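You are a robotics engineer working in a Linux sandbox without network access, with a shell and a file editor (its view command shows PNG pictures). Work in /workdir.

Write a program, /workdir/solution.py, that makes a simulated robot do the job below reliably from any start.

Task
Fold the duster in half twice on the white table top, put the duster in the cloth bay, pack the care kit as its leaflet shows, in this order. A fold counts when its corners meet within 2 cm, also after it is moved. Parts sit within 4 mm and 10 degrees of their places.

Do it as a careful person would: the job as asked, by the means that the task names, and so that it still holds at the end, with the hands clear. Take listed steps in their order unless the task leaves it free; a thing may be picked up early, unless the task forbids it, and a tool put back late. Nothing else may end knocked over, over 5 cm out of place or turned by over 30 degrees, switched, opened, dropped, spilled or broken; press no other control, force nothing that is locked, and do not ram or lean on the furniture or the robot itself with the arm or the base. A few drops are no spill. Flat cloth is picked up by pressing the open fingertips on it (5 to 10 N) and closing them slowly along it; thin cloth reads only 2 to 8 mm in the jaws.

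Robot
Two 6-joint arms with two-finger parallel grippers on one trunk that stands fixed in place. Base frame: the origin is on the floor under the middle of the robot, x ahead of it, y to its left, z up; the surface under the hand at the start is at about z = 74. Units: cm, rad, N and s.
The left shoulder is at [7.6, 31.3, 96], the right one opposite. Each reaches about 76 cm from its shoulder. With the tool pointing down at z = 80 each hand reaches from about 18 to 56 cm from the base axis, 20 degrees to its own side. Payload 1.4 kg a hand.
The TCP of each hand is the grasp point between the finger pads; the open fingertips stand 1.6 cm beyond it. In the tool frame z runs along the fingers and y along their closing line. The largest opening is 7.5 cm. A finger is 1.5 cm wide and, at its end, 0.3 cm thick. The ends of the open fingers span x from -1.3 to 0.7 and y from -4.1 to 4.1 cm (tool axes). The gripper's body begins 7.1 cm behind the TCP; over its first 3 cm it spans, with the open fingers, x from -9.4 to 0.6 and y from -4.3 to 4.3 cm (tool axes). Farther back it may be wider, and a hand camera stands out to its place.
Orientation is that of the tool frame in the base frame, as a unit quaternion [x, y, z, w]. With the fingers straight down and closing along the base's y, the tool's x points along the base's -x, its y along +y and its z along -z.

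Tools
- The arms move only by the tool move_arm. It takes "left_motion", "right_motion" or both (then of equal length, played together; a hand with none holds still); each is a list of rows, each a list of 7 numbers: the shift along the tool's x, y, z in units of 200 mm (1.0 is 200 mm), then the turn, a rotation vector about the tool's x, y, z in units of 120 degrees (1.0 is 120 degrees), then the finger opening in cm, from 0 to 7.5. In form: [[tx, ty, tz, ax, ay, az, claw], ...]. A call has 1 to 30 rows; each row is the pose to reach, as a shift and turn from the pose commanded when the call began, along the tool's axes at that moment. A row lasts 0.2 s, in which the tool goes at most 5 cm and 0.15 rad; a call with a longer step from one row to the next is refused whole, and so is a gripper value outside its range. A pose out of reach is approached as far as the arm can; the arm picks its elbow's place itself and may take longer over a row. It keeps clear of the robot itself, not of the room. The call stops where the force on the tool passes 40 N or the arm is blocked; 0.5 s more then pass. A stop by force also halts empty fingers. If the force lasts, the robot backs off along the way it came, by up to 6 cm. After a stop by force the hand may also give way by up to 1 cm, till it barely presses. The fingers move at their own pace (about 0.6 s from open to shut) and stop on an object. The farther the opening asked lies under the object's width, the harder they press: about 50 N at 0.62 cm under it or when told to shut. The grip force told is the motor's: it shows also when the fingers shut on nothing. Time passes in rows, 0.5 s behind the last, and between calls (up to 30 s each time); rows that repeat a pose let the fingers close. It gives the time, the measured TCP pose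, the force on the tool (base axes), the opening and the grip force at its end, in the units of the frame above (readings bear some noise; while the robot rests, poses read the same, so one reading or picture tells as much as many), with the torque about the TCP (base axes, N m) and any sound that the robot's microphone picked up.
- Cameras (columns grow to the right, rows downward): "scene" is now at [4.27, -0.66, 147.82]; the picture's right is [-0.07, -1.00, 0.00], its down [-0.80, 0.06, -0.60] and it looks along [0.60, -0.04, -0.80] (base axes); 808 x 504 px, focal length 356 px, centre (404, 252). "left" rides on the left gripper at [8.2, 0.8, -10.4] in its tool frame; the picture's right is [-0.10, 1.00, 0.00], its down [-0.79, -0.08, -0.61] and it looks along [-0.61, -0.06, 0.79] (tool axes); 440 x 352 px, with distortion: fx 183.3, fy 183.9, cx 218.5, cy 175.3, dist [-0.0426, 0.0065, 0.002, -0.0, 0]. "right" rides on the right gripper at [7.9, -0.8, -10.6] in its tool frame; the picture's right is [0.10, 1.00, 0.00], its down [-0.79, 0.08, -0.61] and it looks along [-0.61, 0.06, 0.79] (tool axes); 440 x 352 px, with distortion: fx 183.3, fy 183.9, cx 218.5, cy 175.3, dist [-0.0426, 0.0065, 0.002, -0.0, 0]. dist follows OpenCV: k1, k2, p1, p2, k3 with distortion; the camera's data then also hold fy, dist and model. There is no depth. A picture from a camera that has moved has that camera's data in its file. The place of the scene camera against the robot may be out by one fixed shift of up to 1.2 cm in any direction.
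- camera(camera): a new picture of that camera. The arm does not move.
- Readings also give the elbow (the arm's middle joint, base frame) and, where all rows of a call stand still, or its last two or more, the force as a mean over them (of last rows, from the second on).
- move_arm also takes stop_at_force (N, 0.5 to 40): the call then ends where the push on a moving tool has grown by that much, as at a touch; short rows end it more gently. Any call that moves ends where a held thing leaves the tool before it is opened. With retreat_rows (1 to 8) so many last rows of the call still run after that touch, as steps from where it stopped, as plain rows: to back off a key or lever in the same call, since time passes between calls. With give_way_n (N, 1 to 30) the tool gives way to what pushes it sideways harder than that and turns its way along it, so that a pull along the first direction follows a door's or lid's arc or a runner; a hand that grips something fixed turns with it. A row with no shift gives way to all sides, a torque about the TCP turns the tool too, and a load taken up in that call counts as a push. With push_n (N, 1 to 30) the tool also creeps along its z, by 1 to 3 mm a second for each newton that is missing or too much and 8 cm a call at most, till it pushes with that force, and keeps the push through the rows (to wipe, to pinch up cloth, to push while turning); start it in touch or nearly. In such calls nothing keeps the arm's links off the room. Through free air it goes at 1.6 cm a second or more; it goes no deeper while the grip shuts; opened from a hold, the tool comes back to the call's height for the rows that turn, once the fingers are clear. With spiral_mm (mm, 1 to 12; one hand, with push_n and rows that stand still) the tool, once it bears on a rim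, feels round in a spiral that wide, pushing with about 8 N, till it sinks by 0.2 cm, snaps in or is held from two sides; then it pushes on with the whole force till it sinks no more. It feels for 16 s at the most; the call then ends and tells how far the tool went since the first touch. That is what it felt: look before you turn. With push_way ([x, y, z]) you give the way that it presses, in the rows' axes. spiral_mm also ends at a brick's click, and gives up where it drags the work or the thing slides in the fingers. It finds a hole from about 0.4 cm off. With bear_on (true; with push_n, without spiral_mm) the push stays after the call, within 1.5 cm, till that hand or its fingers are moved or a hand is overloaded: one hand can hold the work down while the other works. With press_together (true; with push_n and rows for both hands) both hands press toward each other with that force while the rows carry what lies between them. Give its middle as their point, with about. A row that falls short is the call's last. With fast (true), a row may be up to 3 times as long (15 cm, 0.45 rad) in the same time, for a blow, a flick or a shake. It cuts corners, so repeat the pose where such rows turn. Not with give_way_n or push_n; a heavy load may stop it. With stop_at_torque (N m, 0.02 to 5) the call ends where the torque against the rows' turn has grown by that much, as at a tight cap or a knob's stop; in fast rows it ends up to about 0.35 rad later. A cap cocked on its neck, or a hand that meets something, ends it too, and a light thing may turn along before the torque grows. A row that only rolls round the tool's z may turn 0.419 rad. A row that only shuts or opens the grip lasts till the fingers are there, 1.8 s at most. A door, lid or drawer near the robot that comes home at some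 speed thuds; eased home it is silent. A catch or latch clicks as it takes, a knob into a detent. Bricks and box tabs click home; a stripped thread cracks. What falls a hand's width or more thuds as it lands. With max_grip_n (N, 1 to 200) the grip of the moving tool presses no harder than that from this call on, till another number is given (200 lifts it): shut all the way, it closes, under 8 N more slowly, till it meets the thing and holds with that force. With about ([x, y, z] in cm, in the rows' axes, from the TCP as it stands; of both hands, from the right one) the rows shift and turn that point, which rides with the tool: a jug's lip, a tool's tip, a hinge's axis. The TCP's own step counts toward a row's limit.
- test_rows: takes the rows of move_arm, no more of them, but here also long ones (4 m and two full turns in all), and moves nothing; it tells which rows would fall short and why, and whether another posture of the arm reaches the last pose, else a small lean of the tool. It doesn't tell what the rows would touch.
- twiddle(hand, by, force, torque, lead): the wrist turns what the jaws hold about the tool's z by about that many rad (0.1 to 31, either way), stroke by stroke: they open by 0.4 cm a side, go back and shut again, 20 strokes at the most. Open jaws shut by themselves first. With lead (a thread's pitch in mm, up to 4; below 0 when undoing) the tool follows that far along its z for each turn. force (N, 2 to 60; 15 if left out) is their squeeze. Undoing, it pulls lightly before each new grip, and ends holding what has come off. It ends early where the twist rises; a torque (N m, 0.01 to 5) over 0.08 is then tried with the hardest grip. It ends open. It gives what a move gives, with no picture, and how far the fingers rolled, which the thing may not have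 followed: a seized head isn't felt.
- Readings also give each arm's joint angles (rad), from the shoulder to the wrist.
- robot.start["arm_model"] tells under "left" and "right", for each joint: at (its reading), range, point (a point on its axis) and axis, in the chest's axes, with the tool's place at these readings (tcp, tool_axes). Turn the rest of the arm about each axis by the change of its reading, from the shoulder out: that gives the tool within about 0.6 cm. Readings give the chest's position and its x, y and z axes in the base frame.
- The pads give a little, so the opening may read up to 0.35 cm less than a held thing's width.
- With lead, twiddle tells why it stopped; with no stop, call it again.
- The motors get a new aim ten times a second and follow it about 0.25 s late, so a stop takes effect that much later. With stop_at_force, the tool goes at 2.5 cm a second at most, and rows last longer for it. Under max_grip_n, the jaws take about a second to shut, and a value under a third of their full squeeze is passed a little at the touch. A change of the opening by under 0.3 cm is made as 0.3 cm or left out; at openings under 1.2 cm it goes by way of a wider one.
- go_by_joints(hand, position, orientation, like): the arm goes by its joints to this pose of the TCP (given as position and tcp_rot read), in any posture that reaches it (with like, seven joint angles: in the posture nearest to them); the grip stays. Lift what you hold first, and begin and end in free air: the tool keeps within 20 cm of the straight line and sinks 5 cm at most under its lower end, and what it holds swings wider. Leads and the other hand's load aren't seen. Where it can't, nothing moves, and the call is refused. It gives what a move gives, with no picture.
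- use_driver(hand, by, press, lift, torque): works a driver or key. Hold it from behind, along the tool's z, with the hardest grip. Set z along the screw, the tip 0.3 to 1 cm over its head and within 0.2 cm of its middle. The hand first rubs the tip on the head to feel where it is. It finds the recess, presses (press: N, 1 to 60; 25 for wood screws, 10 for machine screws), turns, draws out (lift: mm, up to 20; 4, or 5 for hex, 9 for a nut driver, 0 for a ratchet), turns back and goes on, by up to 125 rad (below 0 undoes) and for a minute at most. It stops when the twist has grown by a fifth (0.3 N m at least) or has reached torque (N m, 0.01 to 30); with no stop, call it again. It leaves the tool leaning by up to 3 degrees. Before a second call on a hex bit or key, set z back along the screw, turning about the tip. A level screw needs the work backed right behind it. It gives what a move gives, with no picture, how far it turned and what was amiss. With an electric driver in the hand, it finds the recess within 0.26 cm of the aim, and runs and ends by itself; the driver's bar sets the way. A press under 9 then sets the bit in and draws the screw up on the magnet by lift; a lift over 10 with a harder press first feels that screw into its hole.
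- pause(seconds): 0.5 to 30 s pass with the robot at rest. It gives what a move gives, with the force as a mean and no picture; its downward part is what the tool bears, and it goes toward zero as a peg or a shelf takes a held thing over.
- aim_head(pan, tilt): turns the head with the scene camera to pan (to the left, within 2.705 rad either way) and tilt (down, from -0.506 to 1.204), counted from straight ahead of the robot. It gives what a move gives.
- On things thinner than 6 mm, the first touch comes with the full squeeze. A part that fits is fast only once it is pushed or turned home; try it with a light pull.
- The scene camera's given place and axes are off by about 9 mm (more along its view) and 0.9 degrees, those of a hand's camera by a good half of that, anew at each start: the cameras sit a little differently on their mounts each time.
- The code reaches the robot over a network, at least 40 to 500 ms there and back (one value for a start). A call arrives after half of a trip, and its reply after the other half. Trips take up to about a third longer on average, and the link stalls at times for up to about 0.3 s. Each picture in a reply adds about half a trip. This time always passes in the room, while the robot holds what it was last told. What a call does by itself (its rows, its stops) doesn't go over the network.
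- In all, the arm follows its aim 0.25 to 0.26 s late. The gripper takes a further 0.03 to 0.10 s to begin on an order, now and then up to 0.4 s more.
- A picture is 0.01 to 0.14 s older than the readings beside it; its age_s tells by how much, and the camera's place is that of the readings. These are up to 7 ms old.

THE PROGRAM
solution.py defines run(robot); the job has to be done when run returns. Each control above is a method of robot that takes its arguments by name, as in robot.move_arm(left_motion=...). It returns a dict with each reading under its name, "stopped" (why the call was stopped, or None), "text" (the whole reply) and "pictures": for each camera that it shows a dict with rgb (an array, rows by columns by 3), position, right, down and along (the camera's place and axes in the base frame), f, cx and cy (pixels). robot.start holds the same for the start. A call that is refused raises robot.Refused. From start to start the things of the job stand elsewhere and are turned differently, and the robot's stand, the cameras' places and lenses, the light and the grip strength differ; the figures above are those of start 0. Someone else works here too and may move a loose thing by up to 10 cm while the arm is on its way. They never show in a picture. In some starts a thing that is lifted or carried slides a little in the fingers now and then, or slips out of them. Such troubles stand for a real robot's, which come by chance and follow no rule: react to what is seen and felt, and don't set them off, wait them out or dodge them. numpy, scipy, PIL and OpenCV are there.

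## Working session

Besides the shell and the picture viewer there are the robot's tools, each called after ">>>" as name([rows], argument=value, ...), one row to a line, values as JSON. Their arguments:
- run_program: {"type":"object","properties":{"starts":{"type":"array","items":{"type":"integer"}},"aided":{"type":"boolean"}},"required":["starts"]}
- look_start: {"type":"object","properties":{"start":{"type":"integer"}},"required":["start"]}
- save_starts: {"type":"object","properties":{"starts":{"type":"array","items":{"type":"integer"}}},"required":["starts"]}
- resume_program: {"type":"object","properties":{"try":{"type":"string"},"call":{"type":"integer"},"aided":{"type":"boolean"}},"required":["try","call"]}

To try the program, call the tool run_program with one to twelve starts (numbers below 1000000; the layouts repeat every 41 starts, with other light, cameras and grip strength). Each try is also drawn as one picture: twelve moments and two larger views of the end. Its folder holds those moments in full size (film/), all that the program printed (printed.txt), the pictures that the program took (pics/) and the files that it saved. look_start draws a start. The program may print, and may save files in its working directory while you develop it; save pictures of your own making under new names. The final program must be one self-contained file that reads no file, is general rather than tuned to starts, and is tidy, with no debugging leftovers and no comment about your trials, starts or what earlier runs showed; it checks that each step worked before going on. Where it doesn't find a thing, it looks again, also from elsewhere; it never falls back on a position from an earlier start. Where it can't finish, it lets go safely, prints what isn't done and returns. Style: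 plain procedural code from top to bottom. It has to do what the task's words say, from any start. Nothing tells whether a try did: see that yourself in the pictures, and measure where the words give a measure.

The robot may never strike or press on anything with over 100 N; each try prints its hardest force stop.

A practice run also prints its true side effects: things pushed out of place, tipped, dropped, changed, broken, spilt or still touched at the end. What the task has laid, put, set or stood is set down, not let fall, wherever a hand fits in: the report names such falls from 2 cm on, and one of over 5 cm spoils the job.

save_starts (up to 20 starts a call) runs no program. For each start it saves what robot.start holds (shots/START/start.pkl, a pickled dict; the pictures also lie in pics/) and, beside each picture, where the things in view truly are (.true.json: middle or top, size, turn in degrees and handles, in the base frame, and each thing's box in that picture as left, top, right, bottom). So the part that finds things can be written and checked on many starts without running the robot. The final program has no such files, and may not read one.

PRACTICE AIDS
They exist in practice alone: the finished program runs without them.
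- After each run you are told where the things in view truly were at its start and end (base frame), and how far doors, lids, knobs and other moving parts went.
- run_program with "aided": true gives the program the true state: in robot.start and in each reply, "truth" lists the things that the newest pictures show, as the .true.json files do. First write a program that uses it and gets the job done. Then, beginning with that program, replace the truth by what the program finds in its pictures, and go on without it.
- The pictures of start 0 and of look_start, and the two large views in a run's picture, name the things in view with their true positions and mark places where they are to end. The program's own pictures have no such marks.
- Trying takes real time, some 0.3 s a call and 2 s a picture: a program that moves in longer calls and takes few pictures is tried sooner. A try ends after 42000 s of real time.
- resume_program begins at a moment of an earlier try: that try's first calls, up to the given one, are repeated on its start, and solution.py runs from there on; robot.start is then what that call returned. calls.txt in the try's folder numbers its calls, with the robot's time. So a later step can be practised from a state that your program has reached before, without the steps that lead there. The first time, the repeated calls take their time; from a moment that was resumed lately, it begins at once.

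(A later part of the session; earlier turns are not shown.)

>>> run_program(starts=[21,23,24,26,27,29,30,43,45,47,49,51], aided=true)

```text
start 21: the program ran to its end; ended at 3295 s after 1961 calls; force stops 21, the hardest at 142 N; side effects: none; picture: runs/199_start21/film.png
truly, at the start (base frame, cm): duster middle [49.1, -17.2, 76.3], its own corners [[45.2, -20.5, 74.1], [53.9, -25.7, 74.1], [45.2, -21.4, 78.3], [41.5, -6.6, 74.1]], 22% lying open; white table top top [56.0, -17.0, 74.0], turned -90.0 degrees; cloth bay top [49.5, -49.5, 74.4], turned -90.0 degrees; worktop oil bottle middle [71.4, 22.9, 79.6], turned 135.0 degrees; green beeswax tin middle [40.9, 23.1, 76.3], turned 171.0 degrees; touch up pot middle [25.3, 14.3, 76.9], turned -159.0 degrees; cork block middle [42.9, 14.0, 77.7], turned 141.0 degrees; brown filler stick middle [51.7, -2.6, 77.0], turned 117.0 degrees; white filler stick middle [28.0, 3.3, 77.0], turned -165.0 degrees; black filler stick middle [53.1, 10.6, 77.0], turned 133.0 degrees; yellow filler stick middle [47.5, 21.4, 77.0], turned -62.0 degrees; folded shorts middle [41.0, 63.8, 76.4], turned -89.0 degrees; folded shorts middle [40.4, 62.9, 74.8], turned -91.0 degrees; care kit caddy middle [43.1, -49.5, 75.7], turned -90.0 degrees
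truly, at the end (base frame, cm): duster middle [50.1, -0.6, 74.9], its own corners [[34.9, -4.9, 75.0], [45.0, 8.9, 74.1], [45.0, 1.0, 74.1], [56.6, -16.0, 75.5]], 48% lying open; white table top top [56.0, -17.0, 74.0], turned -90.0 degrees; cloth bay top [42.6, -45.5, 74.4], turned -96.0 degrees; worktop oil bottle middle [28.2, -37.3, 80.0], turned -15.0 degrees; green beeswax tin middle [27.5, -44.1, 76.7], turned 8.0 degrees; touch up pot middle [27.0, -50.9, 77.3], turned -76.0 degrees; cork block middle [25.4, -17.6, 75.3], turned -178.0 degrees; brown filler stick middle [23.7, -39.4, 77.9], turned 48.0 degrees; white filler stick middle [22.7, -33.9, 77.9], turned -21.0 degrees; black filler stick middle [21.1, -44.6, 76.9], turned -96.0 degrees; care kit caddy middle [36.3, -44.9, 75.7], turned -96.0 degrees; folded shorts middle [41.0, 63.8, 76.4], turned -89.0 degrees; folded shorts middle [40.4, 62.9, 74.8], turned -91.0 degrees

start 23: the program ran to its end; ended at 1679 s after 1153 calls; force stops 0; side effects: none; picture: runs/199_start23/film.png
truly, at the start (base frame, cm): duster middle [51.5, 1.9, 76.2], its own corners [[46.2, 2.4, 74.1], [51.0, -9.8, 74.1], [46.0, -0.5, 78.6], [55.7, 14.9, 74.1]], 21% lying open; white table top top [61.0, 3.0, 74.0], turned -90.0 degrees; cloth bay top [54.5, -29.5, 74.4], turned -90.0 degrees; worktop oil bottle middle [56.4, 50.0, 79.6], turned -177.0 degrees; green beeswax tin middle [46.0, 35.2, 76.3], turned 57.0 degrees; touch up pot middle [62.8, 34.2, 76.9], turned -38.0 degrees; cork block middle [41.5, 19.9, 77.7], turned 49.0 degrees; brown filler stick middle [29.8, 14.0, 77.0], turned -86.0 degrees; white filler stick middle [44.1, 45.2, 77.0], turned 66.0 degrees; black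 filler stick middle [38.2, 33.6, 77.0], turned -56.0 degrees; yellow filler stick middle [55.6, 18.5, 77.0], turned 172.0 degrees; care kit caddy middle [48.1, -29.5, 75.7], turned -90.0 degrees
truly, at the end (base frame, cm): duster middle [49.9, 7.0, 74.8], its own corners [[41.8, 3.5, 74.0], [52.2, -9.7, 74.1], [43.6, 8.5, 74.0], [49.8, 24.4, 74.1]], 49% lying open; white table top top [61.0, 3.0, 74.0], turned -90.0 degrees; cloth bay top [54.7, -30.2, 74.4], turned -91.0 degrees; worktop oil bottle middle [39.6, -23.2, 80.0], turned 126.0 degrees; green beeswax tin middle [39.7, -30.1, 76.7], turned -46.0 degrees; touch up pot middle [39.6, -36.9, 77.3], turned -152.0 degrees; cork block middle [33.3, -30.1, 78.1], turned -91.0 degrees; brown filler stick middle [33.4, -35.5, 77.4], turned 89.0 degrees; white filler stick middle [33.5, -20.9, 77.4], turned 0.0 degrees; black filler stick middle [33.3, -39.1, 77.4], turned 179.0 degrees; yellow filler stick middle [33.4, -24.5, 77.4], turned 179.0 degrees; care kit caddy middle [48.3, -30.1, 75.7], turned -91.0 degrees

start 24: the program ran to its end; ended at 1889 s after 1386 calls; force stops 0; side effects: none; picture: runs/199_start24/film.png
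truly, at the start (base frame, cm): duster middle [36.5, -10.2, 76.4], its own corners [[31.6, -12.7, 74.1], [38.3, -21.2, 74.1], [33.6, -15.1, 79.5], [32.9, 0.3, 74.1]], 20% lying open; white table top top [51.0, -12.0, 74.0], turned -90.0 degrees; cloth bay top [44.5, -44.5, 74.4], turned -90.0 degrees; worktop oil bottle middle [44.5, 20.4, 79.6], turned 6.0 degrees; green beeswax tin middle [49.6, 7.0, 76.3], turned -119.0 degrees; touch up pot middle [37.0, 28.0, 76.9], turned -83.0 degrees; cork block middle [22.7, 2.2, 77.7], turned -76.0 degrees; brown filler stick middle [47.5, 30.7, 77.0], turned 147.0 degrees; white filler stick middle [23.8, 19.3, 77.0], turned 6.0 degrees; black filler stick middle [35.8, 34.7, 77.0], turned 30.0 degrees; yellow filler stick middle [37.8, 16.8, 77.0], turned -83.0 degrees; care kit caddy middle [38.1, -44.5, 75.7], turned -90.0 degrees
truly, at the end (base frame, cm): duster middle [47.5, -3.7, 74.6], its own corners [[43.4, -16.6, 74.1], [48.4, -13.4, 74.9], [52.9, 12.8, 76.4], [33.0, 6.1, 74.3]], 66% lying open; white table top top [51.0, -12.0, 74.0], turned -90.0 degrees; cloth bay top [44.5, -44.6, 74.4], turned -90.0 degrees; worktop oil bottle middle [29.5, -37.9, 80.0], turned -132.0 degrees; green beeswax tin middle [29.4, -44.7, 76.7], turned 125.0 degrees; touch up pot middle [29.5, -51.5, 77.3], turned 126.0 degrees; cork block middle [23.2, -44.7, 78.1], turned 90.0 degrees; brown filler stick middle [23.2, -50.0, 77.4], turned 0.0 degrees; white filler stick middle [23.1, -31.7, 76.6], turned 0.0 degrees; black filler stick middle [23.3, -53.8, 77.4], turned 180.0 degrees; yellow filler stick middle [23.3, -39.1, 77.4], turned 90.0 degrees; care kit caddy middle [38.2, -44.6, 75.7], turned -90.0 degrees; folded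 shorts middle [36.0, 68.8, 76.4], turned -89.0 degrees; folded shorts middle [35.4, 67.9, 74.8], turned -91.0 degrees

start 26: the program ran to its end; ended at 1281 s after 998 calls; force stops 0; side effects: none; picture: runs/199_start26/film.png
truly, at the start (base frame, cm): duster middle [49.4, 10.2, 76.0], its own corners [[43.9, 7.5, 74.1], [52.4, 0.3, 74.1], [43.4, 7.7, 76.0], [44.7, 21.6, 74.1]], 25% lying open; white table top top [56.0, 3.0, 74.0], turned -90.0 degrees; cloth bay top [49.5, -29.5, 74.4], turned -90.0 degrees; worktop oil bottle middle [34.1, 15.7, 79.6], turned 97.0 degrees; green beeswax tin middle [49.6, 53.6, 76.3], turned -47.0 degrees; touch up pot middle [24.7, 23.9, 76.9], turned 68.0 degrees; cork block middle [62.8, 40.0, 77.7], turned -72.0 degrees; brown filler stick middle [31.3, 27.0, 77.0], turned -161.0 degrees; white filler stick middle [25.2, 17.9, 77.0], turned 112.0 degrees; black filler stick middle [66.8, 31.8, 77.0], turned 20.0 degrees; yellow filler stick middle [47.6, 32.0, 77.0], turned -106.0 degrees; care kit caddy middle [43.1, -29.5, 75.7], turned -90.0 degrees
truly, at the end (base frame, cm): duster middle [49.5, -30.4, 74.8], its own corners [[42.2, -24.6, 74.6], [42.0, -24.5, 74.5], [42.3, -24.0, 74.8], [42.5, -23.3, 74.5]], 25% lying open; white table top top [56.0, 3.0, 74.0], turned -90.0 degrees; cloth bay top [49.6, -29.5, 74.4], turned -90.0 degrees; worktop oil bottle middle [34.5, -22.5, 80.0], turned 87.0 degrees; green beeswax tin middle [34.6, -29.3, 76.7], turned -177.0 degrees; touch up pot middle [34.6, -36.2, 77.3], turned -48.0 degrees; cork block middle [28.3, -29.4, 78.1], turned 89.0 degrees; brown filler stick middle [28.4, -34.9, 77.4], turned -1.0 degrees; white filler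 stick middle [28.4, -20.2, 77.4], turned 180.0 degrees; black filler stick middle [28.3, -38.6, 77.4], turned -91.0 degrees; yellow filler stick middle [28.4, -23.9, 77.4], turned -90.0 degrees; care kit caddy middle [43.2, -29.5, 75.7], turned -90.0 degrees; folded shorts middle [41.0, 83.8, 76.4], turned -89.0 degrees

start 27: the program ran to its end; ended at 2274 s after 1218 calls; force stops 0; side effects: ck oil on the floor; picture: runs/199_start27/film.png
truly, at the start (base frame, cm): duster middle [54.5, 1.3, 76.3], its own corners [[49.1, 1.2, 74.2], [53.0, -9.9, 74.2], [48.7, -0.9, 78.9], [57.4, 14.3, 74.1]], 21% lying open; cloth bay top [54.5, -34.5, 74.4], turned -90.0 degrees; worktop oil bottle middle [33.4, 36.7, 79.6], turned 6.0 degrees; green beeswax tin middle [75.8, 16.6, 76.3], turned 53.0 degrees; touch up pot middle [41.9, 45.9, 76.9], turned 140.0 degrees; cork block middle [46.6, 16.9, 77.7], turned 144.0 degrees; brown filler stick middle [50.7, 47.1, 77.0], turned -57.0 degrees; white filler stick middle [60.2, 21.7, 77.0], turned -4.0 degrees; black filler stick middle [54.6, 24.5, 77.0], turned -82.0 degrees; yellow filler stick middle [71.2, 33.4, 77.0], turned -77.0 degrees; care kit caddy middle [48.1, -34.5, 75.7], turned -90.0 degrees
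truly, at the end (base frame, cm): duster middle [53.5, -35.6, 74.8], its own corners [[45.1, -30.5, 74.9], [46.2, -29.8, 74.7], [45.7, -29.9, 75.0], [45.1, -30.6, 74.8]], 26% lying open; white table top top [61.0, -2.0, 74.0], turned -90.0 degrees; cloth bay top [54.5, -34.5, 74.4], turned -90.0 degrees; worktop oil bottle middle [4.1, -72.9, 2.2], turned -156.0 degrees; green beeswax tin middle [39.5, -34.3, 76.7], turned -27.0 degrees; touch up pot middle [39.6, -41.2, 77.3], turned 5.0 degrees; cork block middle [33.3, -34.5, 78.1], turned 90.0 degrees; brown filler stick middle [33.3, -39.9, 77.4], turned -180.0 degrees; white filler stick middle [33.3, -25.4, 77.4], turned 0.0 degrees; black filler stick middle [33.3, -43.7, 77.4], turned -180.0 degrees; yellow filler stick middle [33.3, -29.1, 77.4], turned -90.0 degrees; care kit caddy middle [48.2, -34.5, 75.7], turned -90.0 degrees

start 29: the program ran to its end; ended at 1824 s after 1609 calls; force stops 0; side effects: none; picture: runs/199_start29/film.png
truly, at the start (base frame, cm): duster middle [44.6, 5.1, 76.0], its own corners [[39.4, 4.4, 74.1], [42.4, -6.0, 74.1], [38.4, 2.6, 78.0], [48.4, 17.6, 74.1]], 21% lying open; cloth bay top [44.5, -29.5, 74.4], turned -90.0 degrees; worktop oil bottle middle [39.5, 31.3, 79.6], turned 155.0 degrees; green beeswax tin middle [51.8, 22.6, 76.3], turned 132.0 degrees; touch up pot middle [43.8, 52.3, 76.9], turned 64.0 degrees; cork block middle [52.3, 42.6, 77.7], turned -66.0 degrees; brown filler stick middle [21.3, 33.2, 77.0], turned -162.0 degrees; white filler stick middle [36.5, 38.0, 77.0], turned 56.0 degrees; black filler stick middle [27.0, 10.7, 77.0], turned -75.0 degrees; yellow filler stick middle [53.6, 52.4, 77.0], turned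 89.0 degrees; care kit caddy middle [38.1, -29.5, 75.7], turned -90.0 degrees
truly, at the end (base frame, cm): duster middle [37.7, -2.1, 74.5], its own corners [[36.6, 12.4, 74.1], [28.1, -7.0, 74.2], [45.0, -16.9, 77.0], [28.0, -3.2, 76.9]], 47% lying open; white table top top [51.0, 3.0, 74.0], turned -90.0 degrees; cloth bay top [45.4, -29.5, 74.4], turned -90.0 degrees; worktop oil bottle middle [32.0, 46.8, 79.6], turned -172.0 degrees; green beeswax tin middle [45.3, 34.8, 76.3], turned 154.0 degrees; touch up pot middle [43.8, 52.3, 76.9], turned 64.0 degrees; cork block middle [52.3, 42.6, 77.7], turned -66.0 degrees; brown filler stick middle [21.3, 33.2, 77.0], turned -162.0 degrees; white filler stick middle [24.2, -20.3, 77.4], turned 0.0 degrees; black filler stick middle [24.1, -38.7, 77.4], turned -179.0 degrees; yellow filler stick middle [24.2, -24.0, 77.4], turned 0.0 degrees; care kit caddy middle [39.1, -29.5, 75.7], turned -90.0 degrees; folded shorts middle [36.0, 83.8, 76.4], turned -89.0 degrees; folded shorts middle [35.4, 82.9, 74.8], turned -91.0 degrees

start 30: the program ran to its end; ended at 1377 s after 990 calls; force stops 0; side effects: none; picture: runs/199_start30/film.png
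truly, at the start (base frame, cm): duster middle [50.4, -15.8, 75.9], its own corners [[44.9, -16.0, 74.1], [49.1, -26.1, 74.1], [43.6, -17.9, 77.9], [52.4, -2.7, 74.1]], 22% lying open; white table top top [56.0, -17.0, 74.0], turned -90.0 degrees; cloth bay top [49.5, -49.5, 74.4], turned -90.0 degrees; worktop oil bottle middle [50.7, 19.1, 79.6], turned -134.0 degrees; green beeswax tin middle [32.0, 21.8, 76.3], turned -109.0 degrees; touch up pot middle [43.3, 19.4, 76.9], turned -52.0 degrees; cork block middle [35.8, -6.8, 77.7], turned 93.0 degrees; brown filler stick middle [59.1, 2.7, 77.0], turned 143.0 degrees; white filler stick middle [37.8, 11.3, 77.0], turned 92.0 degrees; black filler stick middle [55.4, 26.3, 77.0], turned -110.0 degrees; yellow filler stick middle [44.6, 7.4, 77.0], turned 163.0 degrees; folded shorts middle [41.0, 63.8, 76.4], turned -89.0 degrees; folded shorts middle [40.4, 62.9, 74.8], turned -91.0 degrees; care kit caddy middle [43.1, -49.5, 75.7], turned -90.0 degrees
truly, at the end (base frame, cm): duster middle [48.9, -49.8, 74.8], its own corners [[40.5, -45.1, 74.6], [40.4, -45.1, 74.5], [41.5, -43.5, 74.8], [41.9, -43.7, 74.5]], 26% lying open; white table top top [56.0, -17.0, 74.0], turned -90.0 degrees; cloth bay top [49.5, -49.5, 74.4], turned -90.0 degrees; worktop oil bottle middle [34.5, -42.6, 80.0], turned 100.0 degrees; green beeswax tin middle [34.6, -49.4, 76.7], turned 141.0 degrees; touch up pot middle [34.6, -56.2, 77.3], turned 151.0 degrees; cork block middle [28.3, -49.4, 78.1], turned -90.0 degrees; brown filler stick middle [28.4, -54.9, 77.4], turned 0.0 degrees; white filler stick middle [28.3, -40.3, 77.4], turned 0.0 degrees; black filler stick middle [28.3, -58.6, 77.4], turned 90.0 degrees;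 yellow filler stick middle [28.3, -44.0, 77.4], turned 0.0 degrees; care kit caddy middle [43.2, -49.5, 75.7], turned -90.0 degrees; folded shorts middle [41.0, 63.8, 76.4], turned -89.0 degrees; folded shorts middle [40.4, 62.9, 74.8], turned -91.0 degrees

start 43: the program ran to its end; ended at 2053 s after 1207 calls; force stops 0; side effects: none; picture: runs/199_start43/film.png
truly, at the start (base frame, cm): duster middle [44.5, -6.2, 76.3], its own corners [[39.2, -7.3, 74.1], [45.0, -16.7, 75.5], [38.6, -6.6, 78.0], [44.6, 5.8, 74.6]], 22% lying open; white table top top [61.0, -7.0, 74.0], turned -90.0 degrees; cloth bay top [54.5, -39.5, 74.4], turned -90.0 degrees; worktop oil bottle middle [54.6, 32.1, 79.6], turned -110.0 degrees; green beeswax tin middle [65.1, 9.5, 76.3], turned -67.0 degrees; touch up pot middle [45.0, 12.3, 76.9], turned 78.0 degrees; cork block middle [34.2, 31.3, 77.7], turned -7.0 degrees; brown filler stick middle [34.9, 21.3, 77.0], turned -69.0 degrees; black filler stick middle [35.5, 37.4, 77.0], turned -117.0 degrees; yellow filler stick middle [71.4, 21.4, 77.0], turned -151.0 degrees; care kit caddy middle [48.1, -39.5, 75.7], turned -90.0 degrees
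truly, at the end (base frame, cm): duster middle [36.3, 1.5, 74.5], its own corners [[44.4, 5.6, 74.1], [44.2, 5.8, 74.3], [46.6, 4.8, 74.1], [43.6, 6.1, 74.1]], 28% lying open; white table top top [61.0, -7.0, 74.0], turned -90.0 degrees; cloth bay top [54.5, -39.5, 74.4], turned -90.0 degrees; worktop oil bottle middle [50.2, 18.4, 76.2], turned -131.0 degrees; green beeswax tin middle [39.4, -39.4, 76.7], turned -150.0 degrees; touch up pot middle [34.3, 48.2, 75.6], turned 162.0 degrees; cork block middle [33.2, -39.4, 78.1], turned -90.0 degrees; brown filler stick middle [33.2, -44.9, 77.4], turned 90.0 degrees; white filler stick middle [33.3, -30.4, 77.4], turned -90.0 degrees; black filler stick middle [33.3, -48.6, 77.4], turned 180.0 degrees; yellow filler stick middle [33.3, -34.1, 77.4], turned 180.0 degrees; care kit caddy middle [48.1, -39.5, 75.7], turned -90.0 degrees; folded shorts middle [46.0, 73.8, 76.4], turned -89.0 degrees; folded shorts middle [45.4, 72.9, 74.8], turned -91.0 degrees

start 45: the program ran to its end; ended at 1824 s after 1355 calls; force stops 0; side effects: none; picture: runs/199_start45/film.png
truly, at the start (base frame, cm): duster middle [40.5, -19.1, 76.1], its own corners [[37.0, -22.6, 74.1], [45.7, -28.6, 74.9], [37.5, -24.2, 78.6], [35.1, -7.2, 74.1]], 21% lying open; white table top top [51.0, -17.0, 74.0], turned -90.0 degrees; cloth bay top [44.5, -49.5, 74.4], turned -90.0 degrees; worktop oil bottle middle [32.6, -2.7, 79.6], turned 57.0 degrees; green beeswax tin middle [22.9, -3.2, 76.3], turned 127.0 degrees; touch up pot middle [28.3, 30.3, 76.9], turned 30.0 degrees; cork block middle [47.9, 3.0, 77.7], turned -7.0 degrees; brown filler stick middle [61.2, 21.8, 77.0], turned 145.0 degrees; white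 filler stick middle [22.6, 9.9, 77.0], turned 152.0 degrees; black filler stick middle [50.2, 10.1, 77.0], turned 86.0 degrees; yellow filler stick middle [38.6, 20.3, 77.0], turned -48.0 degrees; folded shorts middle [36.0, 63.8, 76.4], turned -89.0 degrees; folded shorts middle [35.4, 62.9, 74.8], turned -91.0 degrees; care kit caddy middle [38.1, -49.5, 75.7], turned -90.0 degrees; care kit leaflet middle [67.3, -46.7, 87.3], turned -90.0 degrees; level middle [56.5, 70.0, 75.8], turned -84.0 degrees
truly, at the end (base frame, cm): duster middle [42.6, -2.2, 74.1], its own corners [[27.3, 11.6, 74.1], [31.0, -15.7, 74.6], [52.3, -15.8, 74.7], [50.3, 12.0, 75.5]], 86% lying open; white table top top [51.0, -17.0, 74.0], turned -90.0 degrees; cloth bay top [44.5, -49.5, 74.4], turned -90.0 degrees; worktop oil bottle middle [29.6, -42.6, 80.0], turned 17.0 degrees; green beeswax tin middle [54.1, 28.2, 76.3], turned 80.0 degrees; touch up pot middle [29.5, -56.3, 77.3], turned -85.0 degrees; cork block middle [50.8, 35.8, 77.7], turned 7.0 degrees; brown filler stick middle [23.3, -54.9, 77.4], turned 0.0 degrees; white filler stick middle [23.3, -40.4, 77.4], turned 0.0 degrees; black filler stick middle [23.2, -58.7, 77.4], turned 0.0 degrees; yellow filler stick middle [23.3, -44.1, 77.4], turned 180.0 degrees; care kit caddy middle [38.1, -49.5, 75.7], turned -90.0 degrees; folded shorts middle [36.0, 63.8, 76.4], turned -89.0 degrees; folded shorts middle [35.4, 62.9, 74.8], turned -91.0 degrees

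start 47: the program ran to its end; ended at 1986 s after 1441 calls; force stops 0; side effects: none; picture: runs/199_start47/film.png
truly, at the start (base frame, cm): duster middle [36.2, -2.5, 76.1], its own corners [[32.0, -5.7, 74.1], [41.3, -10.1, 74.1], [33.0, -6.4, 75.9], [27.2, 6.9, 74.1]], 21% lying open; white table top top [51.0, -2.0, 74.0], turned -90.0 degrees; cloth bay top [44.5, -34.5, 74.4], turned -90.0 degrees; worktop oil bottle middle [48.4, 45.8, 79.6], turned 71.0 degrees; green beeswax tin middle [41.7, 27.5, 76.3], turned -25.0 degrees; touch up pot middle [54.2, 21.0, 76.9], turned -137.0 degrees; cork block middle [34.0, 44.9, 77.7], turned 142.0 degrees; brown filler stick middle [37.4, 35.9, 77.0], turned 140.0 degrees; white filler stick middle [55.0, 37.2, 77.0], turned -129.0 degrees; black filler stick middle [25.4, 14.3, 77.0], turned 154.0 degrees; yellow filler stick middle [33.2, 14.3, 77.0], turned 72.0 degrees; care kit caddy middle [38.1, -34.5, 75.7], turned -90.0 degrees; folded shorts middle [36.0, 78.8, 76.4], turned -89.0 degrees; folded shorts middle [35.4, 78.0, 74.8], turned -91.0 degrees
truly, at the end (base frame, cm): duster middle [40.8, -2.7, 74.2], its own corners [[56.7, -16.1, 74.6], [53.6, 11.9, 74.8], [24.5, 10.6, 74.1], [29.7, -16.4, 74.1]], 99% lying open; white table top top [51.0, -2.0, 74.0], turned -90.0 degrees; cloth bay top [45.7, -34.4, 74.4], turned -90.0 degrees; worktop oil bottle middle [48.4, 45.8, 79.6], turned 71.0 degrees; green beeswax tin middle [41.7, 27.5, 76.3], turned -25.0 degrees; touch up pot middle [41.1, 50.8, 76.9], turned -96.0 degrees; cork block middle [34.0, 44.9, 77.7], turned 142.0 degrees; brown filler stick middle [37.4, 35.9, 77.0], turned 140.0 degrees; white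 filler stick middle [55.0, 37.2, 77.0], turned -129.0 degrees; black filler stick middle [41.0, 21.5, 74.9], turned 74.0 degrees; yellow filler stick middle [32.1, 30.0, 77.0], turned 91.0 degrees; care kit caddy middle [39.3, -34.4, 75.7], turned -90.0 degrees; folded shorts middle [36.0, 78.8, 76.4], turned -89.0 degrees; folded shorts middle [35.4, 78.0, 74.8], turned -91.0 degrees

start 49: the program ran to its end; ended at 1850 s after 1236 calls; force stops 0; side effects: none; picture: runs/199_start49/film.png
truly, at the start (base frame, cm): duster middle [49.2, -6.9, 76.0], its own corners [[43.6, -7.7, 74.1], [49.0, -16.7, 74.1], [43.5, -7.3, 77.0], [49.8, 6.1, 76.7]], 24% lying open; white table top top [61.0, -12.0, 74.0], turned -90.0 degrees; cloth bay top [54.5, -44.5, 74.4], turned -90.0 degrees; worktop oil bottle middle [38.6, 16.2, 79.6], turned -123.0 degrees; green beeswax tin middle [58.3, 25.1, 76.3], turned 49.0 degrees; touch up pot middle [33.4, 23.2, 76.9], turned -145.0 degrees; cork block middle [40.4, 6.5, 77.7], turned -30.0 degrees; brown filler stick middle [63.8, 35.4, 77.0], turned 155.0 degrees; white filler stick middle [55.9, 15.3, 77.0], turned -65.0 degrees; black filler stick middle [48.6, 5.5, 77.0], turned 94.0 degrees; yellow filler stick middle [29.7, 16.7, 77.0], turned -40.0 degrees; folded shorts middle [46.0, 68.8, 76.4], turned -89.0 degrees; folded shorts middle [45.4, 67.9, 74.8], turned -91.0 degrees; care kit caddy middle [48.1, -44.5, 75.7], turned -90.0 degrees
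truly, at the end (base frame, cm): duster middle [36.9, -1.6, 74.3], its own corners [[45.7, -14.4, 74.1], [43.8, 10.2, 74.7], [42.3, 13.4, 74.1], [42.0, -15.7, 74.7]], 48% lying open; white table top top [61.0, -12.0, 74.0], turned -90.0 degrees; cloth bay top [54.5, -44.5, 74.4], turned -90.0 degrees; worktop oil bottle middle [36.0, 37.9, 79.6], turned -85.0 degrees; green beeswax tin middle [56.4, 40.7, 76.3], turned 67.0 degrees; touch up pot middle [39.5, -51.4, 77.3], turned 139.0 degrees; cork block middle [50.4, 33.3, 77.7], turned 4.0 degrees; brown filler stick middle [33.3, -50.0, 77.4], turned 0.0 degrees; white filler stick middle [33.3, -35.4, 77.4], turned -90.0 degrees; black filler stick middle [33.3, -53.7, 77.4], turned -1.0 degrees; yellow filler stick middle [33.3, -39.1, 77.4], turned -90.0 degrees; care kit caddy middle [48.1, -44.5, 75.7], turned -90.0 degrees; folded shorts middle [46.0, 68.8, 76.4], turned -89.0 degrees; folded shorts middle [45.4, 67.9, 74.8], turned -91.0 degrees

start 51: the program ran to its end; ended at 2111 s after 1506 calls; force stops 0; side effects: none; picture: runs/199_start51/film.png
truly, at the start (base frame, cm): duster middle [39.9, -7.0, 76.3], its own corners [[34.7, -8.7, 74.1], [41.4, -16.6, 75.3], [36.0, -10.6, 79.5], [35.4, 5.1, 74.1]], 21% lying open; white table top top [46.0, -7.0, 74.0], turned -90.0 degrees; cloth bay top [39.5, -39.5, 74.4], turned -90.0 degrees; worktop oil bottle middle [27.1, 5.6, 79.6], turned 21.0 degrees; green beeswax tin middle [48.8, 10.0, 76.3], turned -19.0 degrees; touch up pot middle [46.0, 39.6, 76.9], turned -38.0 degrees; cork block middle [46.6, 29.1, 77.7], turned -125.0 degrees; brown filler stick middle [41.7, 12.6, 77.0], turned -108.0 degrees; white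 filler stick middle [26.1, 14.0, 77.0], turned -1.0 degrees; black filler stick middle [27.5, 44.1, 77.0], turned 13.0 degrees; yellow filler stick middle [32.0, 14.4, 77.0], turned -100.0 degrees; folded shorts middle [31.0, 73.8, 76.4], turned -89.0 degrees; care kit caddy middle [33.1, -39.5, 75.7], turned -90.0 degrees; folded shorts middle [30.4, 72.9, 74.8], turned -91.0 degrees; care kit leaflet middle [65.0, -37.2, 87.3], turned -89.0 degrees
truly, at the end (base frame, cm): duster middle [44.1, -41.3, 74.7], its own corners [[35.7, -36.7, 74.7], [35.6, -36.7, 74.5], [35.6, -36.6, 74.6], [35.6, -36.1, 74.7]], 26% lying open; white table top top [46.0, -7.0, 74.0], turned -90.0 degrees; cloth bay top [43.4, -40.0, 74.4], turned -86.0 degrees; worktop oil bottle middle [28.1, -34.4, 80.0], turned -71.0 degrees; green beeswax tin middle [28.6, -41.2, 76.7], turned -118.0 degrees; touch up pot middle [29.1, -47.7, 77.3], turned 172.0 degrees; cork block middle [22.2, -41.5, 78.1], turned 94.0 degrees; brown filler stick middle [22.7, -47.0, 77.4], turned 94.0 degrees; white filler stick middle [21.5, -32.4, 77.4], turned -176.0 degrees; black filler stick middle [23.0, -50.7, 77.4], turned -176.0 degrees; yellow filler stick middle [21.8, -36.1, 77.4], turned 94.0 degrees; care kit caddy middle [37.1, -40.4, 75.7], turned -86.0 degrees; folded shorts middle [31.0, 73.8, 76.4], turned -89.0 degrees; folded shorts middle [30.4, 72.9, 74.8], turned -91.0 degrees
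```

```bash
cd /workdir/dev; python3 s2.py '199*' | cut -c1-900; for r in ../runs/199*; do echo $r; grep -h "Not done\|In the cloth" $r/log.txt | cut -c1-160; done
```

```text
21: 16=22 T 19=43 U 22=71 E 30=96 E f FOLDED@611 (1.6 -0.5 0.9) (-3.1 -1.3 0.0) False 50=50 rej(1.9 3.4 28.9) unf 57=74 E f FOLDED@799 (-0.2 -1.4 1.0) (-1.9 -1.4 0.0) False 77=49 rej(1.7 2.4 29.3) unf 85=46 U 88=52 N 90=50 T 93=50 U arm! lost:take_up 98=48 N 100=32 U 103=66 N 105=46 force!
23: 8=21 T 11=37 N 13=48 U 16=56 N 18=67 U 21=47 Et 29=76 E 37=79 E f 47=86 E 55=77 U arm! lost:take_up 57=77 T 60=43 U 64=65 U 67=72 E f FOLDED@971 (1.4 0.0 0.4) (0.8 0.4 0.2) True 87=51 88=50 TURNED(1.0 1.4) REL 1.3 105=26 PACKET(1.3) 106=26 PACKET(1.4) 110=25 BAY(2.1)@1135 rej(0.1 1.1 2.1) 111=25 T 114=49 N 116=48
24: 13=20 T 16=32 T 19=35 U 22=37 N 24=35 U ?! 28=36 N 30=37 U 33=69 E 41=98 E f 51=98 E f FOLDED@815 (0.2 0.0 0.9) (-0.3 0.0 1.3) True 71=50 72=50 TURNED(0.8 1.5) REL 2.5 90=24 PACKET(2.7) rej(0.1 0.2 2.7) 91=24 T 94=32 T 97=30 T 100=46 N 102=70 E 109=80 N 111=66 body!
26: 10=25 T 13=28 T 16=46 N 18=98 E f FOLDED@459 (0.1 -0.2 1.5) (-1.1 -0.3 0.4) True 38=52 39=50 TURNED(1.3 1.5) REL 2.6 56=26 PACKET(2.6) 57=26 PACKET(2.4) 61=25 BAY(1.4)@641
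27: 8=21 T 11=20 T 14=25 T 17=24 T 20=35 N 22=75 E 30=95 E f 39=98 E f FOLDED@651 (0.8 1.0 0.5) (0.9 0.2 1.6) True 59=52 60=51 TURNED(1.4 1.9) REL 5.5 77=26 PACKET(5.5) rej(0.9 2.1 5.5) 78=26 T 81=49 U 84=87 E f 94=88 E 102=88 E 110=87 E 118=87 E f FOLDED@1172 (-0.5 -0.4 1.3) (0.1 -0.8 0.5) True 138=51 139=51 TURNED(0.8 1.3) REL 1.5 156=26 PACKET(1.5) 157=26 PACKET(1.4) 161=26 BAY(1.4)@1335
29: 8=21 T 11=45 U 14=66 E 22=99 E f FOLDED@395 (0.4 -1.1 0.0) (1.6 2.7 1.1) False 42=50 rej(1.2 3.3 29.1) unf 49=43 N 51=53 U 54=74 N 56=80 E f FOLDED@699 (-0.3 -0.4 0.0) (-0.2 -0.4 0.4) True 76=51 77=45 TURNED(0.4 0.8) rej(0.4 0.8 29.2) 78=45 T 81=33 N 83=45 T 86=42 U arm! 91=43 N arm! lost:lay_out 93=34 N 95=46 U 99=45 U 104=47
30: 16=22 T 19=61 E 26=82 E f FOLDED@461 (-0.5 0.1 0.9) (0.3 0.5 1.3) False 46=52 rej(1.0 1.4 29.0) unf 53=85 E f FOLDED@605 (-0.4 -0.9 0.1) (-0.3 -0.1 0.0) True 73=50 74=51 TURNED(0.1 0.9) REL 2.1 92=25 PACKET(2.1) 93=26 PACKET(2.0) 97=26 BAY(2.1)@800
43: 9=22 T 12=23 T 15=32 T 18=41 N 20=33 T 23=34 N 25=44 T 28=44 N 30=54 U 33=67 U 36=77 E 44=88 E f FOLDED@907 (-2.2 -1.8 0.9) (5.5 0.5 0.3) False 64=46 rej(3.0 5.5 29.8) unf 74=70 E 82=88 E 89=93 E f FOLDED@1210 (0.0 0.4 0.4) (-0.3 0.9 1.3) True 109=51 110=51 TURNED(0.7 1.7) REL 3.3 128=28 force!
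45: 15=21 T 18=52 Et 26=80 E f FOLDED@423 (0.1 0.1 1.2) (0.5 -0.2 0.7) True 46=51 47=52 TURNED(0.9 1.3) REL 1.0 64=27 PACKET(1.0) rej(0.2 0.4 1.0) 65=27 T 68=36 N 70=52 U 75=72 U 78=53 Et 86=84 E 93=100 E f FOLDED@1023 (-0.7 -1.5 2.2) (0.0 0.0 0.2) False 113=51 rej(0.2 2.8 29.1) unf 119=92 E f 129=89 E 136=97 E f 147=86 E f 157=86
47: 8=21 T 11=55 N 13=76 E f FOLDED@378 (0.3 0.7 0.4) (0.9 0.3 1.7) True 33=51 34=51 TURNED(0.9 1.4) REL 3.4 51=27 PACKET(3.4) rej(0.7 1.3 3.4) 52=27 T 55=28 T 58=28 N 60=25 T 63=51 N 65=39 T 68=37 U 71=71 E 78=90 E 86=98 E 94=98 E 103=98 E 111=86 E f 121=99
49: 16=25 T 19=47 U 22=59 E 30=95 E f FOLDED@463 (0.0 0.2 0.2) (0.3 0.5 0.9) True 50=49 51=50 TURNED(0.4 1.0) REL 2.6 68=27 PACKET(2.6) 69=28 PACKET(2.3) 73=27 BAY(3.0)@635 rej(0.6 0.9 3.0) 77=27 T 80=51 U arm! 83=57 U 86=73 E 94=86 E f FOLDED@931 (-0.1 -0.2 1.1) (-0.1 -0.2 0.0) False 114=51 rej(0.2 1.1 28.9) unf 121=92 E f 131=99 E 139=91 E 147=86 E f 156=94 E 164=87 E f FOLDED@1385 (1.5 -3.2 0.6) (-3.7 -1.3 0.6) False 184=48
51: 12=21 T 15=32 U 18=51 N body! 20=44 T 23=49 N 25=73 T 28=39 N 30=27 T 33=22 T 36=40 N 38=33 T 41=50 U 44=67 E 52=80 E 59=97 E f 68=96 E f FOLDED@1387 (0.2 -0.4 0.0) (-0.2 -0.1 1.4) True 88=52 89=51 TURNED(0.4 1.4) REL 0.9 106=27 PACKET(0.9) 107=27 PACKET(0.8) 111=25 BAY(0.7)@1565
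../runs/199_start21
1470.9 Not done: folding the duster and putting it in the cloth bay (time).
1973.4 Not done: packing the part 'cork' (there is no way to set the part 'cork' down).
2054.9 Not done: packing the part 'black' (there is no way to set the part 'black' down).
2137.2 Not done: packing the part 'brown' (there is no way to set the part 'brown' down).
2233.3 Not done: packing the part 'yellow' (there is no way to set the part 'yellow' down).
2312.0 Not done: packing the part 'white' (there is no way to set the part 'white' down).
2553.0 Not done: packing the part 'cork' (there is no way to set the part 'cork' down).
2657.2 Not done: packing the part 'black' (the part 'black' is not to be found).
2762.1 Not done: packing the part 'brown' (the part 'brown' is not to be found).
3036.5 Not done: packing the part 'yellow' (the part 'yellow' is not to be found).
3287.3 Not done: packing the part 'white' (it is not in its pocket).
3295.1 In the cloth bay: nothing. Packed: pot, tin, bottle
../runs/199_start23
1269.7 Not done: folding the duster and putting it in the cloth bay (time).
1679.3 In the cloth bay: nothing. Packed: pot, tin, bottle, cork, black, brown, yellow, white
../runs/199_start24
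1391.4 Not done: folding the duster and putting it in the cloth bay (time).
1888.7 In the cloth bay: nothing. Packed: pot, tin, bottle, cork, black, brown, yellow, white
../runs/199_start26
1280.6 In the cloth bay: the folded duster. Packed: pot, tin, bottle, cork, black, brown, yellow, white
../runs/199_start27
1703.0 Not done: packing the part 'bottle' (the part 'bottle' is not to be found).
2240.2 Not done: packing the part 'bottle' (the part 'bottle' is not to be found).
2274.2 In the cloth bay: the folded duster. Packed: pot, tin, cork, black, brown, yellow, white
../runs/199_start29
1319.5 Not done: folding the duster and putting it in the cloth bay (time).
1344.7 Not done: packing the part 'pot' (no hand can take it where it is).
1370.6 Not done: packing the part 'tin' (no hand can take it where it is).
1424.2 Not done: packing the part 'bottle' (no hand can take it where it is).
1453.4 Not done: packing the part 'cork' (no hand can take it where it is).
1541.2 Not done: packing the part 'brown' (no hand can take it where it is).
1687.0 Not done: packing the part 'pot' (no hand can take it where it is).
1712.8 Not done: packing the part 'tin' (no hand can take it where it is).
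1766.2 Not done: packing the part 'bottle' (no hand can take it where it is).
1795.9 Not done: packing the part 'cork' (no hand can take it where it is).
1820.4 Not done: packing the part 'brown' (no hand can take it where it is).
1823.8 In the cloth bay: nothing. Packed: black, yellow, white
../runs/199_start30
1376.5 In the cloth bay: the folded duster. Packed: pot, tin, bottle, cork, black, brown, yellow, white
../runs/199_start43
1329.9 Not done: folding the duster and putting it in the cloth bay (time).
1378.2 Not done: packing the part 'pot' (no hand can take it where it is).
1650.5 Not done: packing the part 'bottle' (the part 'bottle' is not to be found).
1986.3 Not done: packing the part 'pot' (no hand can take it where it is).
2051.7 Not done: packing the part 'bottle' (no hand can take it where it is).
2053.3 In the cloth bay: nothing. Packed: tin, cork, black, brown, yellow, white
../runs/199_start45
1388.7 Not done: folding the duster and putting it in the cloth bay (time).
1471.2 Not done: packing the part 'tin' (no hand can take it where it is).
1548.8 Not done: packing the part 'cork' (no hand can take it where it is).
1798.4 Not done: packing the part 'tin' (no hand can take it where it is).
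1822.7 Not done: packing the part 'cork' (no hand can take it where it is).
1824.1 In the cloth bay: nothing. Packed: pot, bottle, black, brown, yellow, white
../runs/199_start47
1363.8 Not done: folding the duster and putting it in the cloth bay (time).
1390.5 Not done: packing the part 'pot' (no hand can take it where it is).
1419.2 Not done: packing the part 'tin' (no hand can take it where it is).
1464.9 Not done: packing the part 'bottle' (no hand can take it where it is).
1490.7 Not done: packing the part 'cork' (no hand can take it where it is).
1521.2 Not done: packing the part 'black' (no hand can take it where it is).
1545.4 Not done: packing the part 'brown' (no hand can take it where it is).
1580.3 Not done: packing the part 'yellow' (no hand can take it where it is).
1612.1 Not done: packing the part 'white' (no hand can take it where it is).
1639.1 Not done: packing the part 'pot' (no hand can take it where it is).
1668.4 Not done: packing the part 'tin' (no hand can take it where it is).
1714.5 Not done: packing the part 'bottle' (no hand can take it where it is).
1740.3 Not done: packing the part 'cork' (no hand can take it where it is).
1892.5 Not done: packing the part 'black' (no hand can take it where it is).
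1915.7 Not done: packing the part 'brown' (no hand can take it where it is).
1951.8 Not done: packing the part 'yellow' (no hand can take it where it is).
1984.1 Not done: packing the part 'white' (no hand can take it where it is).
1985.9 In the cloth bay: nothing. Packed: 
../runs/199_start49
1396.3 Not done: folding the duster and putting it in the cloth bay (time).
1476.2 Not done: packing the part 'tin' (no hand can take it where it is).
1518.6 Not done: packing the part 'bottle' (no hand can take it where it is).
1544.2 Not done: packing the part 'cork' (no hand can take it where it is).
1779.9 Not done: packing the part 'tin' (no hand can take it where it is).
1822.3 Not done: packing the part 'bottle' (no hand can take it where it is).
1847.9 Not done: packing the part 'cork' (no hand can take it where it is).
1849.5 In the cloth bay: nothing. Packed: pot, black, brown, yellow, white
../runs/199_start51
2110.8 In the cloth bay: the folded duster. Packed: pot, tin, bottle, cork, black, brown, yellow, white
```

```bash
cd /workdir/dev; grep -n "PLAY\|LOST\|^.\{7\}caddy [0-9]\|shift caddy\|Not done" ../runs/199_start21/log.txt | cut -c1-230 | head -50; grep -n -i "force" ../runs/199_start21/printed.txt | head
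```

```text
1:  57.2 caddy 0.8489507026955538 [ 43.23 -49.29  74.  ] table [ 56.04 -16.79] {'black': -9.15, 'brown': -5.45, 'yellow': 5.45, 'white': 9.15}
11:  57.2 shift caddy 0 0
224: 833.2    PLAY stopped in row 11 (left hand): the held thing left the tool; the commanded pose is now the measured one []
256: 952.6    PLAY stopped in row 11 (right hand): the held thing left the tool; the commanded pose is now the measured one []
274:1012.3    PLAY stopped in row 13 (left hand): the held thing left the tool; the commanded pose is now the measured one []
320:1239.6    PLAY None ['right hand out of reach, approached as far as the arm can: row 4 (row 4: the arm would meet the other arm; short by 1.4 cm and 0.0 rad)']
321:1239.6 LOST 0.32 4.03 ['work_on_duster', 'spread_more', 'by_corner', 'turn_out', 'take_up', 'pinch']
370:1470.9 Not done: folding the duster and putting it in the cloth bay (time).
376:1491.2    PLAY stopped in row 5 (left hand): the held thing left the tool; the commanded pose is now the measured one []
539:1973.4    PLAY stopped in row 4 (right hand): the force on the tool passed its limit at 42 N (the readings are from after the stop); the commanded pose is now the measured one []
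541:1973.4 Not done: packing the part 'cork' (there is no way to set the part 'cork' down).
542:1976.3    PLAY stopped in row 2 (right hand): the force on the tool changed by as much as was asked; the commanded pose now lies on the row's line, as far along as the tool got []
560:2054.9 Not done: packing the part 'black' (there is no way to set the part 'black' down).
561:2058.0    PLAY stopped in row 3 (right hand): the force on the tool changed by as much as was asked; the commanded pose now lies on the row's line, as far along as the tool got []
579:2137.2 Not done: packing the part 'brown' (there is no way to set the part 'brown' down).
580:2140.2    PLAY stopped in row 3 (right hand): the force on the tool changed by as much as was asked; the commanded pose now lies on the row's line, as far along as the tool got []
596:2228.1    PLAY stopped in row 28 (right hand): the force on the tool passed its limit at 40 N (the readings are from after the stop); the commanded pose is now the measured one []
599:2233.3 Not done: packing the part 'yellow' (there is no way to set the part 'yellow' down).
600:2236.3    PLAY stopped in row 3 (right hand): the force on the tool changed by as much as was asked; the commanded pose now lies on the row's line, as far along as the tool got []
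618:2312.0 Not done: packing the part 'white' (there is no way to set the part 'white' down).
619:2314.8    PLAY stopped in row 2 (right hand): the force on the tool passed its limit at 45 N (the readings are from after the stop); the commanded pose is now the measured one []
624:2348.5    PLAY stopped in row 2 (right hand): the force on the tool passed its limit at 40 N (the readings are from after the stop); the commanded pose is now the measured one []
628:2377.6    PLAY stopped in row 14 (right hand): the force on the tool passed its limit at 40 N (the readings are from after the stop); the commanded pose is now the measured one []
632:2407.1    PLAY stopped in row 14 (right hand): the force on the tool passed its limit at 40 N (the readings are from after the stop); the commanded pose is now the measured one []
658:2553.0 Not done: packing the part 'cork' (there is no way to set the part 'cork' down).
659:2556.1    PLAY stopped in row 3 (right hand): the force on the tool changed by as much as was asked; the commanded pose now lies on the row's line, as far along as the tool got []
668:2657.2 Not done: packing the part 'black' (the part 'black' is not to be found).
677:2762.1 Not done: packing the part 'brown' (the part 'brown' is not to be found).
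681:2795.1    PLAY stopped in row 27 (right hand): the force on the tool passed its limit at 50 N (the readings are from after the stop); the commanded pose is now the measured one []
685:2824.1    PLAY stopped in row 16 (right hand): the force on the tool passed its limit at 40 N (the readings are from after the stop); the commanded pose is now the measured one []
689:2854.7    PLAY stopped in row 15 (right hand): the force on the tool passed its limit at 40 N (the readings are from after the stop); the commanded pose is now the measured one []
693:2884.3    PLAY stopped in row 15 (right hand): the force on the tool passed its limit at 41 N (the readings are from after the stop); the commanded pose is now the measured one []
697:2912.6    PLAY stopped in row 16 (right hand): the force on the tool passed its limit at 40 N (the readings are from after the stop); the commanded pose is now the measured one []
702:2946.1    PLAY stopped in row 4 (right hand): the force on the tool passed its limit at 142 N (the readings are from after the stop); the commanded pose is now the measured one []
710:3036.5 Not done: packing the part 'yellow' (the part 'yellow' is not to be found).
716:3079.3    PLAY stopped in row 16 (right hand): the force on the tool passed its limit at 51 N (the readings are from after the stop); the commanded pose is now the measured one []
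721:3105.3    PLAY stopped in row 2 (right hand): the force on the tool passed its limit at 53 N (the readings are from after the stop); the commanded pose is now the measured one []
726:3129.3    PLAY stopped in row 2 (right hand): the force on the tool passed its limit at 57 N (the readings are from after the stop); the commanded pose is now the measured one []
731:3154.1    PLAY stopped in row 2 (right hand): the force on the tool passed its limit at 47 N (the readings are from after the stop); the commanded pose is now the measured one []
735:3175.1    PLAY stopped in row 15 (right hand): the force on the tool passed its limit at 69 N (the readings are from after the stop); the commanded pose is now the measured one []
740:3202.7    PLAY stopped in row 2 (right hand): the force on the tool passed its limit at 50 N (the readings are from after the stop); the commanded pose is now the measured one []
744:3223.7    PLAY stopped in row 15 (right hand): the force on the tool passed its limit at 61 N (the readings are from after the stop); the commanded pose is now the measured one []
749:3249.6    PLAY stopped in row 2 (right hand): the force on the tool passed its limit at 50 N (the readings are from after the stop); the commanded pose is now the measured one []
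754:3274.1    PLAY stopped in row 2 (right hand): the force on the tool passed its limit at 49 N (the readings are from after the stop); the commanded pose is now the measured one []
757:3287.3 Not done: packing the part 'white' (it is not in its pocket).
```

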